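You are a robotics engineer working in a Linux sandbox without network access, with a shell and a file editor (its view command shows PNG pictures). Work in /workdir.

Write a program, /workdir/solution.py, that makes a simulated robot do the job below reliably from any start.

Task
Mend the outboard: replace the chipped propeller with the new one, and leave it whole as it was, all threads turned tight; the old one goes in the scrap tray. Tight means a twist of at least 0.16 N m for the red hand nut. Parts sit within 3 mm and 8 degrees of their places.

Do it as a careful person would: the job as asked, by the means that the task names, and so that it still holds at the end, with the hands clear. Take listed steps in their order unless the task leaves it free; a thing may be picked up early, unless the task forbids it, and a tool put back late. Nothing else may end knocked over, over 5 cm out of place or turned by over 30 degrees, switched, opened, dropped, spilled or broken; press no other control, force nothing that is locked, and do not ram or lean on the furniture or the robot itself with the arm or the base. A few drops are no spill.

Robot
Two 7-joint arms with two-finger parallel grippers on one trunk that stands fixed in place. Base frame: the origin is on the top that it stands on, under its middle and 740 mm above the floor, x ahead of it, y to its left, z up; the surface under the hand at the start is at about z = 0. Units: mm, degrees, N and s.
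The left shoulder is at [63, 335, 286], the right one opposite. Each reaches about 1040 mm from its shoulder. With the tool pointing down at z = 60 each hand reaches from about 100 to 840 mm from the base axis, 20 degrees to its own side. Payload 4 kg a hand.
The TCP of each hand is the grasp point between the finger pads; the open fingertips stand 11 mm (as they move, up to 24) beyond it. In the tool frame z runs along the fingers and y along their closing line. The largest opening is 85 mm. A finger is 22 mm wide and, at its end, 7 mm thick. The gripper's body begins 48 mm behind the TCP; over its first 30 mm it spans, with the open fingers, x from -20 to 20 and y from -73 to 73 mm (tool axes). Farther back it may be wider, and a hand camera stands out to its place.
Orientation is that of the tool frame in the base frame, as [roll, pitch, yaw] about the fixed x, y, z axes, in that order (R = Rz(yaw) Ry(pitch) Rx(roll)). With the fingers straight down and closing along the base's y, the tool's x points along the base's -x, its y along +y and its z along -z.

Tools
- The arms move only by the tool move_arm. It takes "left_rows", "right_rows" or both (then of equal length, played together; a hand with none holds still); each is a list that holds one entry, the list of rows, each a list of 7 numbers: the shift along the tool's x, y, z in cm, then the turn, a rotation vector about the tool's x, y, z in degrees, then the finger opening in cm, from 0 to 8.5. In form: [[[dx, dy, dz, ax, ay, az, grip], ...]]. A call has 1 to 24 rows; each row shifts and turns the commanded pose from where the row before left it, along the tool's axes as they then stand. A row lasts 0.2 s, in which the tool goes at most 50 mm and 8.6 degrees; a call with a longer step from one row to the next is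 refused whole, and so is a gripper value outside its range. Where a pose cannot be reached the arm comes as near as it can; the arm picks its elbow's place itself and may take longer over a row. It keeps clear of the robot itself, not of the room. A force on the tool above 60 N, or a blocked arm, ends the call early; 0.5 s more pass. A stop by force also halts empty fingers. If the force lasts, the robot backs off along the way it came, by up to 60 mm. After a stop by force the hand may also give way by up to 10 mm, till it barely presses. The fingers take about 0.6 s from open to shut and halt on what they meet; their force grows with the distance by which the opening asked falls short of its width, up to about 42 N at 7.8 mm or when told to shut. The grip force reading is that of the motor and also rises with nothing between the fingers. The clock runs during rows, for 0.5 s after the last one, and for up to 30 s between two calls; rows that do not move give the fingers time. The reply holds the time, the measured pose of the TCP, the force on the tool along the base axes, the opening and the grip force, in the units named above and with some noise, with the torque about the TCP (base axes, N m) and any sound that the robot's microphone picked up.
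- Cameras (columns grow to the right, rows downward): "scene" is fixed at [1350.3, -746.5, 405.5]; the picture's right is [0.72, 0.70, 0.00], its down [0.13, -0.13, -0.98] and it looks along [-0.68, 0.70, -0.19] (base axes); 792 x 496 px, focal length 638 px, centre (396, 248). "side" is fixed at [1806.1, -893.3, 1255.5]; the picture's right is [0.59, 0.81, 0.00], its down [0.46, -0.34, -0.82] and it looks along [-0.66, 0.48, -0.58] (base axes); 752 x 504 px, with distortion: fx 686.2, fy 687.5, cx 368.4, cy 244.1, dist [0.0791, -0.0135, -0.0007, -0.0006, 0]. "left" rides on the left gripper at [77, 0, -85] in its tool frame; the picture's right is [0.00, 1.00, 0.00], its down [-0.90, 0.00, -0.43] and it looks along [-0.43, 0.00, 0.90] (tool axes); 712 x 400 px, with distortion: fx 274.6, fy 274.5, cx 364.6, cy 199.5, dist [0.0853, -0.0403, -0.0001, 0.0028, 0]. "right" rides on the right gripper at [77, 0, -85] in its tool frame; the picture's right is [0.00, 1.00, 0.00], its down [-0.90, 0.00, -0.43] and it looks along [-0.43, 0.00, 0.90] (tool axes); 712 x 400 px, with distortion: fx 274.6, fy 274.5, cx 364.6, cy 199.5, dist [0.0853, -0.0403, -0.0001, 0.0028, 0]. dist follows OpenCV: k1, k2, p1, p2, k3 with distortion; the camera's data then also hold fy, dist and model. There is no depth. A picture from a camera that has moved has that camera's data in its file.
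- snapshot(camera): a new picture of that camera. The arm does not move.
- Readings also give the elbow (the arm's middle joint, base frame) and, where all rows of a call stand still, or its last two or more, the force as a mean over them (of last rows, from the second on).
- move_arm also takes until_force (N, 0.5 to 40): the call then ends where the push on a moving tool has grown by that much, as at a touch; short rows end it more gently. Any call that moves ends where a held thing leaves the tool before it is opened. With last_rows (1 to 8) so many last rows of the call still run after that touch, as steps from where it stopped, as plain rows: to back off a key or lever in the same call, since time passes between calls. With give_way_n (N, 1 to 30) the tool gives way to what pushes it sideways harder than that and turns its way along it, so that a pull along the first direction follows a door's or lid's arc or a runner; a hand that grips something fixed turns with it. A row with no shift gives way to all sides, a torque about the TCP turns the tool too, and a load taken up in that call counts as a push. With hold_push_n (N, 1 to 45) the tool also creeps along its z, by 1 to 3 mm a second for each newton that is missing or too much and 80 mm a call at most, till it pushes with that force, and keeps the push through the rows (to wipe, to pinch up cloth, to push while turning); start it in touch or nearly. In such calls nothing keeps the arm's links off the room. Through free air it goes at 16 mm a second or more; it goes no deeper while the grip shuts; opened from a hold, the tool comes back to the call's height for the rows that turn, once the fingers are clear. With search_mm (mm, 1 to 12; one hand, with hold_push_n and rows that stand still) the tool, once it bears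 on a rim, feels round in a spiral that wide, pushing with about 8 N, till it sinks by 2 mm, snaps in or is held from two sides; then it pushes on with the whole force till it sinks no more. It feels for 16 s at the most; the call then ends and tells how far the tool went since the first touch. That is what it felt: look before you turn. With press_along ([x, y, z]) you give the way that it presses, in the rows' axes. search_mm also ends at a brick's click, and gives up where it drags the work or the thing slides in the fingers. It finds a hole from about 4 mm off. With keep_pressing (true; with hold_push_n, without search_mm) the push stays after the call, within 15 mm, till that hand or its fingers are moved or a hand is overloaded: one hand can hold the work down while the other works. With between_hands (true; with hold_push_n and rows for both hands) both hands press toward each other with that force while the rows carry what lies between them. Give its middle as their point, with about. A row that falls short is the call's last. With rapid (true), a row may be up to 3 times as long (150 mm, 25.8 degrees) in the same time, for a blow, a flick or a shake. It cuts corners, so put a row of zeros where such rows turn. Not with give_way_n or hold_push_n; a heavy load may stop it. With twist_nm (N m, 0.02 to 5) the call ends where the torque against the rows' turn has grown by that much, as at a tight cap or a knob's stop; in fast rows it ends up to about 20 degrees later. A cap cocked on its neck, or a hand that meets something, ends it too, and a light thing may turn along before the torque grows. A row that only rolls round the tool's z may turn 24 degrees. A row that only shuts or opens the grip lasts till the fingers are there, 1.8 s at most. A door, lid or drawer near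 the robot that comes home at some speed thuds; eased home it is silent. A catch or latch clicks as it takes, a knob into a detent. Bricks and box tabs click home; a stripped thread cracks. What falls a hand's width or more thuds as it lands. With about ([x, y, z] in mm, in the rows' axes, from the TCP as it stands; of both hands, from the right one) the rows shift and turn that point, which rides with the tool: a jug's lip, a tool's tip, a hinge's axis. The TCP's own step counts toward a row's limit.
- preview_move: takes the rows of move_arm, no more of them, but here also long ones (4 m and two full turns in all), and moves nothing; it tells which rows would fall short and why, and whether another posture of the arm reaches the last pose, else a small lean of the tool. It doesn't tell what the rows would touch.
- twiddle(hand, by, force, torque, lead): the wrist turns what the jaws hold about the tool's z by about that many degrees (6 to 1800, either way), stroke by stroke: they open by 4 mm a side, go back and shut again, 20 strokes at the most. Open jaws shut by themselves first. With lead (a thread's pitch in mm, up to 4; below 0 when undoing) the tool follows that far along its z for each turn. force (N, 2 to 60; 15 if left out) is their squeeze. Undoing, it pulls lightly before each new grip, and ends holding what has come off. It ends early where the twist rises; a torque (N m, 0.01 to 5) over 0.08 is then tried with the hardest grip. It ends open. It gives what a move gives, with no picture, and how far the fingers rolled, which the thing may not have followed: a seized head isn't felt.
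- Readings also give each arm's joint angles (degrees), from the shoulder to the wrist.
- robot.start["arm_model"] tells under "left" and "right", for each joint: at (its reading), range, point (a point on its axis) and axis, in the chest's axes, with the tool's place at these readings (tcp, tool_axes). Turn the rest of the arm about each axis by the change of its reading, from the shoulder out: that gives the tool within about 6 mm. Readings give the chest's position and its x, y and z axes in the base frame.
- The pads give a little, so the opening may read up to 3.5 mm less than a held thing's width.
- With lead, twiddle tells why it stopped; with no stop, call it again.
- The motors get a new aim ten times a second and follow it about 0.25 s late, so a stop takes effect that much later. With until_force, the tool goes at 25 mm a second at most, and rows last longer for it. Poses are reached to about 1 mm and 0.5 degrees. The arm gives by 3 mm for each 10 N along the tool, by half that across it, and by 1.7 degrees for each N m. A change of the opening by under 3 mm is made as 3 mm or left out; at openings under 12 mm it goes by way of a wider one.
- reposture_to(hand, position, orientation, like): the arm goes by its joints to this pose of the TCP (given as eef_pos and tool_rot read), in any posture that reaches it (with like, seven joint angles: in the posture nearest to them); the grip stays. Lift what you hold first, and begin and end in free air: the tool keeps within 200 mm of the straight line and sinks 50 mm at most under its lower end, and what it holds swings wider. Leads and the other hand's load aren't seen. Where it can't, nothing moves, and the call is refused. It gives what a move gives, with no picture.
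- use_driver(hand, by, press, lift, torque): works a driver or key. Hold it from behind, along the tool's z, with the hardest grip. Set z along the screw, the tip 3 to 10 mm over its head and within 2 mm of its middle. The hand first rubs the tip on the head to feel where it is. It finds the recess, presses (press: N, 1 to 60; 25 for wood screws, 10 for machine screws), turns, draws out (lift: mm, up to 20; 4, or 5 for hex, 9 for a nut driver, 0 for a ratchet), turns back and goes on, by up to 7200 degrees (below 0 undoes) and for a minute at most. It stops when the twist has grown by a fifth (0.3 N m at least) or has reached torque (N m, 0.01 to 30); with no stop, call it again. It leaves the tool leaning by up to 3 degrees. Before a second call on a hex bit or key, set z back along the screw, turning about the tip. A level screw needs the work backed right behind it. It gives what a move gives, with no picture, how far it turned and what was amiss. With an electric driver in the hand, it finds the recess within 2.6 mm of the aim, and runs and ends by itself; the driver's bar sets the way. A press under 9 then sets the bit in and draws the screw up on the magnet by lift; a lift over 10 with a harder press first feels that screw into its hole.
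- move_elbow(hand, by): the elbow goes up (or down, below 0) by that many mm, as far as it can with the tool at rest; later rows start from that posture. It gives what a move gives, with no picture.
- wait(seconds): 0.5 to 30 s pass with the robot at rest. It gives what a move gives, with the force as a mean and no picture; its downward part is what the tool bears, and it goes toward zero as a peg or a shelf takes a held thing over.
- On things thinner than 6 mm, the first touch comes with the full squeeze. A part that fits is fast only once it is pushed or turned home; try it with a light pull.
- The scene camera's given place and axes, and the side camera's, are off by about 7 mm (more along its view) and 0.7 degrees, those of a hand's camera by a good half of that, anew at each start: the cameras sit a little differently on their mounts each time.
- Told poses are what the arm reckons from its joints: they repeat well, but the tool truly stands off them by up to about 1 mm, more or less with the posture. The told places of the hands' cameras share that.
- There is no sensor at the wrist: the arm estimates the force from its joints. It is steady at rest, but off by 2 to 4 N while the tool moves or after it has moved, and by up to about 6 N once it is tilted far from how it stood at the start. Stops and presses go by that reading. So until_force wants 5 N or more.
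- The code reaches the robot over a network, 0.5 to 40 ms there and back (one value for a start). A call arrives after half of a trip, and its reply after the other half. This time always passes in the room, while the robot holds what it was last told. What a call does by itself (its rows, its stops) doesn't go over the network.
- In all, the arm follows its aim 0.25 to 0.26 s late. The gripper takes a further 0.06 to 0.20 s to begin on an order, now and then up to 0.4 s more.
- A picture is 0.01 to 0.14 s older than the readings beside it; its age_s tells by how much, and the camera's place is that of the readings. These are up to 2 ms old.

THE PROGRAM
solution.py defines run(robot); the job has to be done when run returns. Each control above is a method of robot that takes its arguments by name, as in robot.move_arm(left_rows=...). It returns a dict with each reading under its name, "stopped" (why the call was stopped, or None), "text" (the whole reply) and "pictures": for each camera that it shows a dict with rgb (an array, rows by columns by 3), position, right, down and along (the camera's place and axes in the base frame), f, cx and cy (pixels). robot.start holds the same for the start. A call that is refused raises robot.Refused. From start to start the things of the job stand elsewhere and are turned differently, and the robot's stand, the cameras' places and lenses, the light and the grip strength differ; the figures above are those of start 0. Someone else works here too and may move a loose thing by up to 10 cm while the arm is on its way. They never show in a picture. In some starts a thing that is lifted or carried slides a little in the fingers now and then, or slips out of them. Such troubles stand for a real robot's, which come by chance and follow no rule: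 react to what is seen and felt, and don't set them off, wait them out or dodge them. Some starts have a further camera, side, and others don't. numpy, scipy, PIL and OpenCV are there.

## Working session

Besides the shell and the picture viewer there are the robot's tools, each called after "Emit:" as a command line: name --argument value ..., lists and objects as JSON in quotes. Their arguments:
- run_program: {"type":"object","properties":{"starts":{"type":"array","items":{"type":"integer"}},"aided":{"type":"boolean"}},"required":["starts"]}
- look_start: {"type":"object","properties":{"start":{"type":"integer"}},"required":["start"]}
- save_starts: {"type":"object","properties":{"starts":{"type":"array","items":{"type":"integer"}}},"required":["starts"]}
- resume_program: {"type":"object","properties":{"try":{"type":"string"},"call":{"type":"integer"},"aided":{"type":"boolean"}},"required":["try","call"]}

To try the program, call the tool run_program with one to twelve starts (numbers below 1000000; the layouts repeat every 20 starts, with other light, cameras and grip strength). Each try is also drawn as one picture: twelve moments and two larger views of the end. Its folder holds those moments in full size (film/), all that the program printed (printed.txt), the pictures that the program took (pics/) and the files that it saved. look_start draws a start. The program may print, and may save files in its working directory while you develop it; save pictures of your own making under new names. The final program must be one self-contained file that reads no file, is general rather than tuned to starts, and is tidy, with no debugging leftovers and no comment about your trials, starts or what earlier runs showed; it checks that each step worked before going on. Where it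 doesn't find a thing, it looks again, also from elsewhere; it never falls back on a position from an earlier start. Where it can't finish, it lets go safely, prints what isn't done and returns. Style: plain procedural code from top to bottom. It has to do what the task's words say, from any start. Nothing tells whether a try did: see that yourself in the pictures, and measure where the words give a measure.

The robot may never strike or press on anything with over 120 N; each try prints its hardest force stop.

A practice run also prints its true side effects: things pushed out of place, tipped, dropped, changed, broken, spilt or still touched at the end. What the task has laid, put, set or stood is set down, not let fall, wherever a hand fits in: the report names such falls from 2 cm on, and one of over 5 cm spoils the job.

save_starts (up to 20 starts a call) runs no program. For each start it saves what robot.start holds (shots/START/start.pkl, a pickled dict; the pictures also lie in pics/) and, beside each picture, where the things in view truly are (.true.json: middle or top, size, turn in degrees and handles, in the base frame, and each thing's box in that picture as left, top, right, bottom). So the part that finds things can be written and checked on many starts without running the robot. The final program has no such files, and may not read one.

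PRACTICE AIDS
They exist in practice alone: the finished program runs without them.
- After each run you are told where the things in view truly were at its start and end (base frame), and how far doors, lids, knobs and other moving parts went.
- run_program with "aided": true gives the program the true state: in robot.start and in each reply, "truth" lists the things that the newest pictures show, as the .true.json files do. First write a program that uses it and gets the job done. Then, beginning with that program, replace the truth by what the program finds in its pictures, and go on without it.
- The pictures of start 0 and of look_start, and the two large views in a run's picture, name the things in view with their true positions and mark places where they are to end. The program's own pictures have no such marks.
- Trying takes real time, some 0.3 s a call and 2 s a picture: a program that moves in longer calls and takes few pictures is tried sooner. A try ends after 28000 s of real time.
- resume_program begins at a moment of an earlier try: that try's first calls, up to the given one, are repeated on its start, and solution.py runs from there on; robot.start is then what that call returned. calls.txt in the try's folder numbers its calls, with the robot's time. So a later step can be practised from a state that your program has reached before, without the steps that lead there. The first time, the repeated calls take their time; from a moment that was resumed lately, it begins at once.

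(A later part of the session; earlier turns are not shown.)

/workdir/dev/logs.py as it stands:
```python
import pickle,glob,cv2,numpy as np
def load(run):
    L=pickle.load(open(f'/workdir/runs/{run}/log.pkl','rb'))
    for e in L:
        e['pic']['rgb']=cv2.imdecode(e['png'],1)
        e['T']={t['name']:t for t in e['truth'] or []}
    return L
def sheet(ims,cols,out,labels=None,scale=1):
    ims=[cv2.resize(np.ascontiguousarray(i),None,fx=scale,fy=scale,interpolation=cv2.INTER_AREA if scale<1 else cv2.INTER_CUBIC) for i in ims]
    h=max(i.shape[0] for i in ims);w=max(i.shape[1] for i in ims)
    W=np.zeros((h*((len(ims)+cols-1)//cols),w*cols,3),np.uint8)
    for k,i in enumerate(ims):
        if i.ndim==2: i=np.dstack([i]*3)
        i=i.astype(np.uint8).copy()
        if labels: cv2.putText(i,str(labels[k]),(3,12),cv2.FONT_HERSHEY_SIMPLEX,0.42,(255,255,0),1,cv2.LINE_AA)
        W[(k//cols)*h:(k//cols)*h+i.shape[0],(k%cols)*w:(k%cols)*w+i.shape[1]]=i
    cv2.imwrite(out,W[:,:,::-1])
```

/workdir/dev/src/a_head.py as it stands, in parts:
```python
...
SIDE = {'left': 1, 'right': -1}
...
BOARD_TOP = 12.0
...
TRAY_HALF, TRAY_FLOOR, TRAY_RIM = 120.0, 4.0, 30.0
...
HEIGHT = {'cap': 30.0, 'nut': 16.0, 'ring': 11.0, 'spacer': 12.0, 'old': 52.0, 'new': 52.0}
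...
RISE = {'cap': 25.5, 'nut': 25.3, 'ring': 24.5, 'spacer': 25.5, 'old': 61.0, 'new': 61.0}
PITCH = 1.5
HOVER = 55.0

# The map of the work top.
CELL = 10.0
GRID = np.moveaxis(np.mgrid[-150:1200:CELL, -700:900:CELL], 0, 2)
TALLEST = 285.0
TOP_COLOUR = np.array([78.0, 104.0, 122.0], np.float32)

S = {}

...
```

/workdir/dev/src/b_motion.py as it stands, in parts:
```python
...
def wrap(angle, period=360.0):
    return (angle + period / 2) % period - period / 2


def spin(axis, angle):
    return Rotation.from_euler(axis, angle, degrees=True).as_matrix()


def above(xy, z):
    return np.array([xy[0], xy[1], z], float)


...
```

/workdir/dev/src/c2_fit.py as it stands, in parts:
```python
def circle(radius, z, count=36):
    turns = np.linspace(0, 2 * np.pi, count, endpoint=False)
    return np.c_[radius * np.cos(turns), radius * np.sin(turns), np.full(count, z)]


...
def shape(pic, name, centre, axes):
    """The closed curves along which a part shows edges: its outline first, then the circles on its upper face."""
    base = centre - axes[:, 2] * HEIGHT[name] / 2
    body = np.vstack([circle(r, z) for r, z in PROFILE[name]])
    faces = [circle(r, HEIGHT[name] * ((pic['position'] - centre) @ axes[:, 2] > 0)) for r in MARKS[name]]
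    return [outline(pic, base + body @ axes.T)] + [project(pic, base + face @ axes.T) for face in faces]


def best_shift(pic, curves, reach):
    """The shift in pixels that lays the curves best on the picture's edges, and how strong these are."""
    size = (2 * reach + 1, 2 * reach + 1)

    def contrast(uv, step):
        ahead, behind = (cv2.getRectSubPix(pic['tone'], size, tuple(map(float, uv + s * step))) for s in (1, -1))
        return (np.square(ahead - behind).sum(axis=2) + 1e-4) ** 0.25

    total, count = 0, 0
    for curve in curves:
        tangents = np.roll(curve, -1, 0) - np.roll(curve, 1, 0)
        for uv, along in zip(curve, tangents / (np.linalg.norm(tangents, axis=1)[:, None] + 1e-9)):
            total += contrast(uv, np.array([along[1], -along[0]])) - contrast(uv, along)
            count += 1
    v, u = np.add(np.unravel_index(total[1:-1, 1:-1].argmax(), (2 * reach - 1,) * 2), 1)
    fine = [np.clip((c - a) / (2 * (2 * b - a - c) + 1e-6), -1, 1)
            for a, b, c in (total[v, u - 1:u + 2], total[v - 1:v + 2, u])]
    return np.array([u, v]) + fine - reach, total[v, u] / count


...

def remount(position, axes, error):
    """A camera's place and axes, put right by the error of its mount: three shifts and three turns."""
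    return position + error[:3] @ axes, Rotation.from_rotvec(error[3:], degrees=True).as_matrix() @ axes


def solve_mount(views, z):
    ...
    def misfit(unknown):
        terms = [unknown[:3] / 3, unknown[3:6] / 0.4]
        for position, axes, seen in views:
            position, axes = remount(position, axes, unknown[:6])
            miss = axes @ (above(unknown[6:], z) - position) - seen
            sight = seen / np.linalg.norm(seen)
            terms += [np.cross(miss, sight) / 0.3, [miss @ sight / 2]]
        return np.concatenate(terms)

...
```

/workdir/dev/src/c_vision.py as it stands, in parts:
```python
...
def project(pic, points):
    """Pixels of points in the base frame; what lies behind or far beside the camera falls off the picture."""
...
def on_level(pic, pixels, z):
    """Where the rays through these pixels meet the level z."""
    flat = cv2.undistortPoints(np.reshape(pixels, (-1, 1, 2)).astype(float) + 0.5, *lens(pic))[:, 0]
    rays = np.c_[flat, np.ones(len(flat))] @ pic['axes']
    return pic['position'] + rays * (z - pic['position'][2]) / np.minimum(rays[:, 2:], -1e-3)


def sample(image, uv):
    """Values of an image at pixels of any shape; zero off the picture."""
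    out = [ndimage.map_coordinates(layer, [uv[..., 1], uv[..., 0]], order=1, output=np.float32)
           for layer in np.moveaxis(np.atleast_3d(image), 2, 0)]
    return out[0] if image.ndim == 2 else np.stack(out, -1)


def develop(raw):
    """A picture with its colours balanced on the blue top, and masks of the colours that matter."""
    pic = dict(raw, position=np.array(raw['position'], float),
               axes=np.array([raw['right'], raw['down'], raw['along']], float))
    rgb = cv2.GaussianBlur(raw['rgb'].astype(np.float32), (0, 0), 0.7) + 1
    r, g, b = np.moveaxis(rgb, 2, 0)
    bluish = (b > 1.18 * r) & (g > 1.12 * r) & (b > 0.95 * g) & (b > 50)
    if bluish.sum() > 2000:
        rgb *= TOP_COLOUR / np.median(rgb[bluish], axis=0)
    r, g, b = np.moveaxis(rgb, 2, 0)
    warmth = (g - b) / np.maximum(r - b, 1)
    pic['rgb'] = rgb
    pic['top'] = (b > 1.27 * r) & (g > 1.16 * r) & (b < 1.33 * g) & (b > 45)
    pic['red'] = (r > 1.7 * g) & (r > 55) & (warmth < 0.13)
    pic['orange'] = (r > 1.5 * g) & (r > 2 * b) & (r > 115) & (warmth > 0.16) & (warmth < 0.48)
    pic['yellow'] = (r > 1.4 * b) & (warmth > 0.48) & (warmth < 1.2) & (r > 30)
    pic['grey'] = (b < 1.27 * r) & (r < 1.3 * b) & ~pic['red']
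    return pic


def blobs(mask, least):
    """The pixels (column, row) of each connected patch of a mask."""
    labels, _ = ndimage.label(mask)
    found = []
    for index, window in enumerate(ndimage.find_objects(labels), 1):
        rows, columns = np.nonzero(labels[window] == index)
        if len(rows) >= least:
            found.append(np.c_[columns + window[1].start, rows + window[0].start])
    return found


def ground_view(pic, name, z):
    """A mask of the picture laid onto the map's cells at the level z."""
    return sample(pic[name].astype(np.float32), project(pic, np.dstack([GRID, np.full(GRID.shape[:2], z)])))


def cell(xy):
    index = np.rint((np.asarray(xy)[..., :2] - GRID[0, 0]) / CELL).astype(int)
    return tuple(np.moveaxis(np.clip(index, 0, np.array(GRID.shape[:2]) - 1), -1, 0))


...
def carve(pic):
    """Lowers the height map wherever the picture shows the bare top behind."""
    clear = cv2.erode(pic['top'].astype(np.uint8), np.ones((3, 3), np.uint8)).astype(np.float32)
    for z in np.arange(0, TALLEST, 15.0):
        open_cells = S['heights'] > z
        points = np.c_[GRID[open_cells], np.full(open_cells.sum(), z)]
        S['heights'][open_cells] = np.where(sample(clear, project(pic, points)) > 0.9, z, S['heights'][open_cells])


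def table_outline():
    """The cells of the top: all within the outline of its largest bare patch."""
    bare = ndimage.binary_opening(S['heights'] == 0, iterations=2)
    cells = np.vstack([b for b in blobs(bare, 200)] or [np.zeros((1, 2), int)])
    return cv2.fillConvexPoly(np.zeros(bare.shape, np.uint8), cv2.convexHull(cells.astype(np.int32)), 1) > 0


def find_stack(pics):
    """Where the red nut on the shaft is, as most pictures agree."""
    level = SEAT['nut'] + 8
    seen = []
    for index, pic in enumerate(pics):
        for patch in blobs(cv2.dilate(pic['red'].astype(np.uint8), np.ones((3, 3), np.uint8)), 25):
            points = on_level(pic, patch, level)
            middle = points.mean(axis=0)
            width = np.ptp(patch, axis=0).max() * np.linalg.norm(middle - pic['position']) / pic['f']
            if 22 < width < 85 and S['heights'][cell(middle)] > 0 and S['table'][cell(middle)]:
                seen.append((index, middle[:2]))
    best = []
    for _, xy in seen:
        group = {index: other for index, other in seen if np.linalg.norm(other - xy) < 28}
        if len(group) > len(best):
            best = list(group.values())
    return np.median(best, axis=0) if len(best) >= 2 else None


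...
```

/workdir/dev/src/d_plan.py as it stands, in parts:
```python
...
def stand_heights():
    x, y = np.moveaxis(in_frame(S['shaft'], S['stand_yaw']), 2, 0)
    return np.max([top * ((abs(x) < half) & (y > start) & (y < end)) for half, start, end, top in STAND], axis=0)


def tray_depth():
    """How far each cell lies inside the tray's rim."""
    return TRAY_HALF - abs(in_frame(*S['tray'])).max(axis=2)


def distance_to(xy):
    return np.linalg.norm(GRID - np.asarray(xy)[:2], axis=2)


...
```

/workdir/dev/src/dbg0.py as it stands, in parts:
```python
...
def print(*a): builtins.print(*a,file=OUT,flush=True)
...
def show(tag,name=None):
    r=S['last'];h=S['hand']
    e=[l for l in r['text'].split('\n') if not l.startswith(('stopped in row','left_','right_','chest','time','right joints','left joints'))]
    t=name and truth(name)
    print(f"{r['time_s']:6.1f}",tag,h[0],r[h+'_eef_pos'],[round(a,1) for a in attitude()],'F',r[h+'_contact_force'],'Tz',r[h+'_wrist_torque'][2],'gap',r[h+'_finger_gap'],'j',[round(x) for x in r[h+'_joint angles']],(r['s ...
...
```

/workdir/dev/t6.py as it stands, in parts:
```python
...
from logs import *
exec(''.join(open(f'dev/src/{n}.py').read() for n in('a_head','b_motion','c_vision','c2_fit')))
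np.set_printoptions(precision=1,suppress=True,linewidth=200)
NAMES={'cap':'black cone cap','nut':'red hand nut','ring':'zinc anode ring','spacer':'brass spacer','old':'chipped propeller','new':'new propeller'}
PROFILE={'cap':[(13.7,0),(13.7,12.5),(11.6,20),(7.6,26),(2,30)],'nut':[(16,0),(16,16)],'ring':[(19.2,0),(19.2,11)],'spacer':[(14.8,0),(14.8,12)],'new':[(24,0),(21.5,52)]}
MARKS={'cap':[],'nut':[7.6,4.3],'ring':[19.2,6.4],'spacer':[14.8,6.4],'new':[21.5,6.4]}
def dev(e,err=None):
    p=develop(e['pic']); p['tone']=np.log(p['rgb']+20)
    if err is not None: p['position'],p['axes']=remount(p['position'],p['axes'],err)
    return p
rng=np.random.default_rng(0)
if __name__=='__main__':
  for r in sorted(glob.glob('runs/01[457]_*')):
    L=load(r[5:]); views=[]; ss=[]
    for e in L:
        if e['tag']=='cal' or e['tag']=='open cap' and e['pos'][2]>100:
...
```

```bash
cd /workdir; python - <<'E'
s=open('dev/src/a_head.py').read()
s=s.replace('''PITCH = 1.5
''','''PITCH = 1.5

# How the parts look: (radius, height) along the body, and the radii of the circles on the upper face.
PROFILE = {'cap': [(13.3, 0), (13.7, 11), (12.5, 17.5), (10.6, 22.5), (7.7, 26.5), (2, 29.6)],
           'nut': [(16, 0), (16, 16)], 'ring': [(19.2, 0), (19.2, 11)], 'spacer': [(14.8, 0), (14.8, 12)],
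           'old': [(24, 0), (21.5, 52)], 'new': [(24, 0), (21.5, 52)]}
MARKS = {'cap': [], 'nut': [7.6, 4.3], 'ring': [19.2, 6.4], 'spacer': [14.8, 6.4], 'old': [21.5, 6.4],
         'new': [21.5, 6.4]}
PROPELLERS = ('old', 'new')
''')
open('dev/src/a_head.py','w').write(s)
s=open('dev/src/c_vision.py').read()
i=s.index('    pic[\'rgb\'] = rgb'); j=s.index('def blobs')
s=s[:i]+'''    grey = (b < 1.27 * r) & (r < 1.3 * b)
    masks = {'top': (b > 1.27 * r) & (g > 1.16 * r) & (b < 1.33 * g) & (b > 45),
             'tray': (r > 1.5 * g) & (r > 2 * b) & (r > 115) & (warmth > 0.16) & (warmth < 0.48),
             'wood': (r > 1.4 * b) & (warmth > 0.48) & (warmth < 1.2) & (r > 30),
             'nut': (r > 1.7 * g) & (r > 55) & (warmth < 0.13),
             'cap': (rgb.max(axis=2) < 56) & (abs(r - b) < 14),
             'ring': grey & (g > 62), 'new': grey & (g > 85), 'old': grey & (g > 38)}
    masks['spacer'] = masks['wood'] & (r > 60)
    pic.update({name: mask.astype(np.float32) for name, mask in masks.items()}, tone=np.log(rgb + 20))
    return pic


'''+s[j:]
s=s.replace("pic[name].astype(np.float32)","pic[name]").replace("clear = cv2.erode(pic['top'].astype(np.uint8), np.ones((3, 3), np.uint8)).astype(np.float32)","clear = cv2.erode(pic['top'], np.ones((3, 3), np.uint8))")
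s=s.replace("pic['red'].astype(np.uint8)","pic['nut']").replace("'yellow'","'wood'").replace("'orange'","'tray'")
open('dev/src/c_vision.py','w').write(s)

s=open('dev/src/c2_fit.py').read()
i=s.index('def best_shift'); j=s.index('def remount')
s=s[:i]+'''def best_shift(pic, name, curves, reach):
    """The shift in pixels that lays a part's curves best on edges round its colour, and how well they then match."""
    def patch(image, uv):
        return cv2.getRectSubPix(image, (2 * reach + 1, 2 * reach + 1), tuple(map(float, uv)))

    def contrast(uv, step):
        return (np.square(patch(pic['tone'], uv + step) - patch(pic['tone'], uv - step)).sum(axis=2) + 1e-4) ** 0.25

    edges = []
    for curve in curves:
        tangents = np.roll(curve, -1, 0) - np.roll(curve, 1, 0)
        for uv, along in zip(curve, tangents / (np.linalg.norm(tangents, axis=1)[:, None] + 1e-9)):
            edges.append(contrast(uv, np.array([along[1], -along[0]])) - contrast(uv, along))
    face = curves[1] if len(curves) > 1 and name != 'nut' else curves[0]
    colour = np.mean([patch(pic[name], uv) for uv in 0.75 * face[::2] + 0.25 * face.mean(axis=0)], axis=0)
    match = np.mean(edges, axis=0) * np.clip(2 * colour - 0.5, 0, 1)
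    v, u = np.add(np.unravel_index(match[1:-1, 1:-1].argmax(), (2 * reach - 1,) * 2), 1)
    fine = [np.clip((c - a) / (2 * (2 * b - a - c) + 1e-6), -1, 1)
            for a, b, c in (match[v, u - 1:u + 2], match[v - 1:v + 2, u])]
    return np.array([u, v]) + fine - reach, match[v, u]


def in_view(pic, point, margin=12):
    rows, columns = pic['top'].shape
    u, v = project(pic, point)
    return margin < u < columns - margin and margin < v < rows - margin


def fit(pic, name, centre, within, axes=np.eye(3), deep=0):
    """Moves a part's middle to where it matches the picture best, and tells how well that is.

    It keeps its level, unless `deep` lets it go that far along the line of sight as well."""
    def shifted(middle, reach):
        if not in_view(pic, middle):
            return middle, 0.0
        shift, match = best_shift(pic, name, shape(pic, name, middle, axes), reach)
        return on_level(pic, project(pic, middle) + shift, middle[2])[0], match

    distance = np.linalg.norm(centre - pic['position'])
    centre = shifted(centre, int(within * pic['f'] / distance) + 2)[0]
    sight = (centre - pic['position']) / distance
    trials = [shifted(centre + depth * sight, 3 + deep) for depth in range(-deep, deep + 1)]
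    return max(trials, key=lambda trial: trial[1])


def blades(yaw):
    """Points all over a propeller's three blades, from its middle."""
    along, across, _ = np.vstack([circle(size, 0, 18) for size in (0.3, 0.6, 0.8, 0.95)]).T
    chord = 27.5 * across - 3.4 * along
    blade = np.c_[51 + 34 * along, 0.949 * chord, 0.316 * chord - 7]
    blade = blade[np.linalg.norm(blade[:, :2], axis=1) > 32]
    return np.vstack([blade @ spin('z', yaw - 93 + turn).T for turn in (0, 120, 240)])


def blade_yaw(pic, name, centre):
    """A propeller's turn, and how clearly its blades show."""
    evidence = pic[name] - pic['top']
    cover = np.array([sample(evidence, project(pic, centre + blades(yaw))).mean() for yaw in range(120)])
    cover = ndimage.gaussian_filter1d(cover, 3, mode='wrap')
    return float(cover.argmax()), np.ptp(cover) * (cover.max() > 0.4)


def floor_at(xy):
    """The level of what a loose part would lie on there."""
    return max(TRAY_FLOOR * (tray_depth()[cell(xy)] > 0), BOARD_TOP * (stand_heights()[cell(xy)] > 0))


def locate(pic, name, near, reach):
    """Where a part stands upright within reach of a point, or None if the picture does not show it there."""
    best, steps = (0.24, None), np.arange(-(reach // 50), reach // 50 + 1) * 50
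    for xy in [near[:2] + (dx, dy) for dx in steps for dy in steps if math.hypot(dx, dy) <= reach + 25]:
        centre, match = fit(pic, name, above(xy, floor_at(xy) + HEIGHT[name] / 2), min(reach, 32))
        if match > 0.15:
            start = on_level(pic, project(pic, centre), floor_at(centre) + HEIGHT[name] / 2)[0]
            centre, match = fit(pic, name, start, 4)
        if match > best[0]:
            yaw, clearness = blade_yaw(pic, name, centre) if name in PROPELLERS else (None, 1)
            if clearness > 0.3:
                best = (match, {'at': centre, 'yaw': yaw, 'match': match})
    return best[1]


def propeller_guesses(pics, name):
    """The places on the top that look most like a propeller of this colour, the likeliest first."""
    own, bare = (sum(ground_view(pic, mask, 20) for pic in pics) for mask in (name, 'top'))
    evidence = ((own - bare) / np.maximum(own + bare, 1) * S['table']).astype(np.float32)
    offsets = np.moveaxis(np.mgrid[-11:12, -11:12], 0, 2) * CELL
    away = np.linalg.norm(offsets, axis=2)
    scores = []
    for yaw in range(0, 120, 15):
        body = (np.linalg.norm(offsets[:, :, None] - blades(yaw)[:, :2], axis=3).min(axis=2) < 5) | (away < 34)
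        around = ~body & (away < 110)
        scores.append(cv2.filter2D(evidence, -1, (body / body.sum() - around / around.sum()).astype(np.float32)))
    score = np.max(scores, axis=0) * (distance_to(S['shaft']) > 110)
    peaks = (score == ndimage.maximum_filter(score, size=13)) & (score > 0.5)
    return [xy for _, xy in sorted(zip(-score[peaks], GRID[peaks].tolist()))]


'''+s[j:]
s=s.replace("[miss @ sight / 2]","[miss @ sight / 3]")
open('dev/src/c2_fit.py','w').write(s)
s=open('dev/t6.py').read()
s=s[:s.index("PROFILE={")].replace("'c2_fit')","'c2_fit','d_plan')")+'''def dev(e,err=None):
    p=develop(e['pic'])
    if err is not None: p['position'],p['axes']=remount(p['position'],p['axes'],err)
    return p
def tc(T,n):
    t=T[NAMES[n]]; c=np.array(t['centre'],float)
    if n in('new','old'): c[:2]=t['handles'][0][:2]
    return c
'''
open('dev/tv.py','w').write(s)
E
cat > dev/t10.py <<'E'
from tv import *
import pickle
M=pickle.load(open('dev/mounts.pkl','rb'))
for r in sorted(glob.glob('runs/01[45]_*')):
    L=load(r[5:]); T={}
    for e in L: T.update(e['T'])
    pics=[dev(e) for e in L if e['cam'] in SIDE]
    S['heights']=np.full(GRID.shape[:2],TALLEST)
    for p in pics: carve(p)
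    S['table']=table_outline(); S['shaft']=tc(T,'nut')[:2]
    g=propeller_guesses(pics,'new'); print(r,len(pics),[np.round(x-tc(T,'new')[:2]).tolist() for x in g])
for r in ['runs/017_start10','runs/017_start11','runs/017_start12']:
    L=load(r[5:]); T={}
    for e in L: T.update(e['T'])
    S['shaft']=tc(L[8]['T'],'nut')[:2]; S['stand_yaw']=L[8]['T'][NAMES['nut']]['yaw']; t=T['scrap tray']; S['tray']=(np.array(t['top'][:2]),t['yaw'])
    T={}; out=[]; t0=time.time(); k=0
    for e in L:
        T.update(e['T'])
        if e['tag'].split()[0] in('hover','left') and e['pos'][2]<200 and 'old' not in e['tag']:
            p=dev(e,M[r])
            for n in('cap','nut','ring','spacer','new'):
                f=locate(p,n,np.array(e['pos']),120); k+=1; c=tc(T,n); should=c[2]<40 and np.linalg.norm(c[:2]-e['pos'][:2])<120 and in_view(p,c)
                if f is None:
                    if should: out.append(f"MISS {n}@{e['tag']}")
                else:
                    d=np.linalg.norm(f['at']-c); out.append(('' if d<5 else f"FALSE@{e['tag']} ")+f"{n} {d:.1f} {f['match']:.2f}"+(' yaw %.0f'%wrap(f['yaw']-T[NAMES[n]]['yaw'],120) if n=='new' else ''))
    print(r,(time.time()-t0)/k,' | '.join(out))
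E
time python dev/t10.py
```

```text
runs/014_start0 9 [[4.0, 5.0], [-346.0, 485.0], [-396.0, 145.0], [-456.0, 325.0], [-346.0, -185.0], [-156.0, 535.0], [344.0, 395.0], [-456.0, -25.0], [354.0, 485.0], [704.0, 375.0], [-206.0, -75.0], [794.0, -235.0], [774.0, -125.0]]
runs/014_start1 9 [[1.0, 1.0], [-439.0, -739.0], [-449.0, -69.0], [-499.0, -409.0], [221.0, 31.0], [111.0, -679.0], [81.0, -359.0], [-549.0, -239.0], [251.0, -319.0], [-119.0, -589.0], [-549.0, -619.0], [111.0, -489.0]]
runs/014_start2 9 [[-1.0, 2.0], [-371.0, 432.0], [-351.0, -218.0], [629.0, 362.0], [259.0, 362.0], [-131.0, 442.0], [-421.0, 82.0], [-171.0, -188.0], [209.0, 202.0], [339.0, -78.0]]
runs/014_start3 9 [[-4.0, 3.0], [-144.0, 233.0], [-204.0, -107.0], [-254.0, -277.0], [546.0, 173.0], [846.0, 193.0], [-154.0, -427.0], [-264.0, 43.0], [46.0, 283.0], [6.0, -347.0], [396.0, 33.0]]
runs/014_start4 9 [[2.0, -2.0], [-208.0, -892.0], [-228.0, -212.0], [-408.0, -782.0], [-288.0, -572.0], [202.0, -512.0], [342.0, 8.0], [242.0, -832.0], [232.0, -662.0]]
runs/014_start5 9 [[-4.0, -6.0], [-304.0, 394.0], [-284.0, -266.0], [346.0, 274.0], [-104.0, 364.0], [226.0, 114.0], [706.0, 254.0], [836.0, -256.0], [-374.0, 94.0], [-424.0, 244.0], [-424.0, -66.0], [-144.0, -256.0]]
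runs/014_start6 9 [[-7.0, 1.0], [-197.0, -279.0], [-197.0, 391.0], [503.0, 241.0], [353.0, 111.0], [823.0, 191.0], [33.0, 371.0], [-17.0, -289.0]]
runs/014_start7 9 [[-2.0, 2.0], [-352.0, 402.0], [408.0, 352.0], [-342.0, -248.0], [-412.0, 82.0], [348.0, 2.0], [-132.0, 452.0], [558.0, 302.0], [218.0, 172.0], [-182.0, -218.0], [-442.0, -118.0], [-442.0, 262.0], [98.0, -28.0]]
runs/014_start8 9 [[2.0, -5.0], [-288.0, 405.0], [442.0, 315.0], [-278.0, -255.0], [-358.0, 105.0], [-48.0, 425.0], [272.0, 175.0], [602.0, 325.0], [-98.0, -225.0], [392.0, -105.0]]
runs/014_start9 9 [[-2.0, -5.0], [-372.0, -765.0], [-372.0, -95.0], [288.0, 25.0], [-452.0, -425.0], [128.0, -755.0], [-482.0, -245.0], [138.0, -445.0], [-362.0, 95.0], [328.0, -385.0]]
runs/015_start10 8 [[1.0, -7.0], [-269.0, -637.0], [-319.0, 153.0], [-279.0, 43.0], [-329.0, -307.0], [-469.0, -137.0], [341.0, 103.0], [-449.0, -497.0], [241.0, -307.0], [-449.0, -617.0], [201.0, -617.0], [361.0, -307.0], [-79.0, -387.0], [221.0, -457.0], [-469.0, -857.0], [-449.0, -757.0]]
runs/015_start11 8 [[2.0, -7.0], [-238.0, -37.0], [-178.0, 323.0], [-188.0, -357.0], [52.0, 323.0], [602.0, 243.0], [602.0, 153.0], [712.0, 283.0], [952.0, 73.0], [-8.0, -317.0], [852.0, 253.0], [442.0, 73.0]]
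runs/015_start12 8 [[0.0, 2.0], [-160.0, 182.0], [-150.0, -508.0], [440.0, 152.0], [820.0, 152.0], [-190.0, -178.0], [590.0, -178.0], [70.0, 222.0], [30.0, -398.0], [550.0, -278.0]]
runs/015_start13 8 [[1.0, 0.0], [-319.0, -780.0], [-319.0, -110.0], [221.0, -340.0], [-389.0, -450.0], [181.0, -650.0], [331.0, 120.0], [201.0, -480.0], [-469.0, -240.0]]
runs/015_start15 8 [[-4.0, 5.0], [-464.0, 525.0], [-514.0, 175.0], [216.0, 455.0], [-464.0, -155.0], [-264.0, 585.0], [526.0, 395.0], [-314.0, -55.0], [-584.0, 395.0], [76.0, 345.0], [246.0, 575.0]]
runs/015_start19 8 [[-1.0, -4.0], [-371.0, -824.0], [-371.0, -154.0], [-421.0, -484.0], [209.0, -304.0], [189.0, -634.0], [339.0, 276.0], [319.0, -284.0], [299.0, 66.0], [199.0, -484.0]]Traceback (most recent call last):
  File "/workdir/dev/t10.py", line 15, in <module>
    S['shaft']=tc(L[8]['T'],'nut')[:2]; S['stand_yaw']=L[8]['T'][NAMES['nut']]['yaw']; t=T['scrap tray']; S['tray']=(np.array(t['top'][:2]),t['yaw'])
                                                                                                                              ~^^^^^^^
KeyError: 'top'

real	0m9.851s
user	0m9.140s
sys	0m0.331s
```

```bash
cd /workdir; sed -i "s/t=T\['scrap tray'\]; S\['tray'\]=(np.array(t\['top'\]\[:2\]),t\['yaw'\])/t=T['scrap tray']; S['tray']=(np.array(t.get('top',t.get('centre'))[:2]),t['yaw'])/; s/for r in sorted(glob.glob('runs\/01\[45\]_\*')):/for r in []:/" dev/t10.py; time python dev/t10.py
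```

```text
runs/017_start10 1.119320092201233 cap 0.7 0.55 | cap 0.8 0.59 | nut 0.8 0.56 | cap 0.9 0.45 | ring 0.5 0.59 | nut 0.3 0.46 | spacer 0.4 0.66 | FALSE@hover new cap 279.9 0.24 | spacer 0.3 0.57 | new 0.1 0.49 yaw 0 | nut 0.2 0.46 | spacer 0.2 0.65 | cap 1.1 0.45 | ring 0.5 0.57 | ring 1.2 0.61 | cap 1.6 0.58 | nut 0.8 0.57 | cap 1.0 0.57
runs/017_start11 1.1160621070861816 cap 0.6 0.55 | nut 1.0 0.55 | cap 1.1 0.52 | nut 0.3 0.60 | ring 1.2 0.57 | cap 0.4 0.31 | spacer 0.5 0.69 | MISS new@hover new | cap 1.8 0.69 | new 0.6 0.53 yaw 1 | cap 1.4 0.29 | spacer 0.5 0.68 | cap 0.8 0.52 | nut 0.7 0.59 | ring 0.9 0.54 | nut 0.4 0.55 | cap 0.5 0.60
runs/017_start12 1.0835085074106852 cap 0.3 0.56 | nut 0.2 0.57 | cap 0.1 0.46 | nut 0.3 0.57 | ring 0.7 0.54 | cap 0.9 0.40 | spacer 1.0 0.65 | FALSE@hover new cap 288.2 0.25 | new 0.2 0.50 yaw 1 | cap 0.1 0.42 | spacer 0.5 0.62 | cap 0.4 0.49 | nut 0.3 0.57 | ring 0.8 0.54 | nut 0.3 0.57 | cap 0.3 0.55
real	2m42.286s
user	2m39.753s
sys	0m0.206s
```

```bash
cd /workdir; ls dev/src; cat > dev/t11.py <<'E'
from tv import *
import pickle
M=pickle.load(open('dev/mounts.pkl','rb'))
ims=[]
for r in ['runs/017_start10','runs/017_start11','runs/017_start12']:
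    L=load(r[5:]); T={}
    for e in L: T.update(e['T'])
    S['shaft']=tc(L[8]['T'],'nut')[:2]; S['stand_yaw']=L[8]['T'][NAMES['nut']]['yaw']; t=T['scrap tray']; S['tray']=(np.array(t.get('top',t.get('centre'))[:2]),t['yaw'])
    e=[e for e in L if e['tag']=='hover new'][0]; p=dev(e,M[r]); im=e['pic']['rgb'].copy()
    f=locate(p,'cap',np.array(e['pos']),120)
    if f: cv2.circle(im,tuple(project(p,f['at']).astype(int)),12,(255,0,0))
    c=tc(e['T'],'new'); print(c,e['pos'],fit(p,'new',c,5),blade_yaw(p,'new',c))
    ims.append(im)
sheet(ims,3,'dev/m.png',scale=0.9)
E
python dev/t11.py
```

```text
a_head.py
b_motion.py
c2_fit.py
c_vision.py
d_plan.py
dbg0.py
x1.py
x2.py
x3.py
[319. 307.  26.] [317.5, 307.1, 116.5] (array([319., 307.,  26.]), np.float32(0.49279138)) (58.0, np.float32(1.6541657))
[262.  96.  26.] [237.7, 17.1, 115.6] (array([260.6,  96. ,  26. ]), np.float32(0.5446323)) (59.0, np.float32(1.0740259))
[210. 168.  26.] [209.1, 167.3, 114.6] (array([209.9, 168.2,  26. ]), np.float32(0.4977751)) (1.0, np.float32(1.7022886))
```

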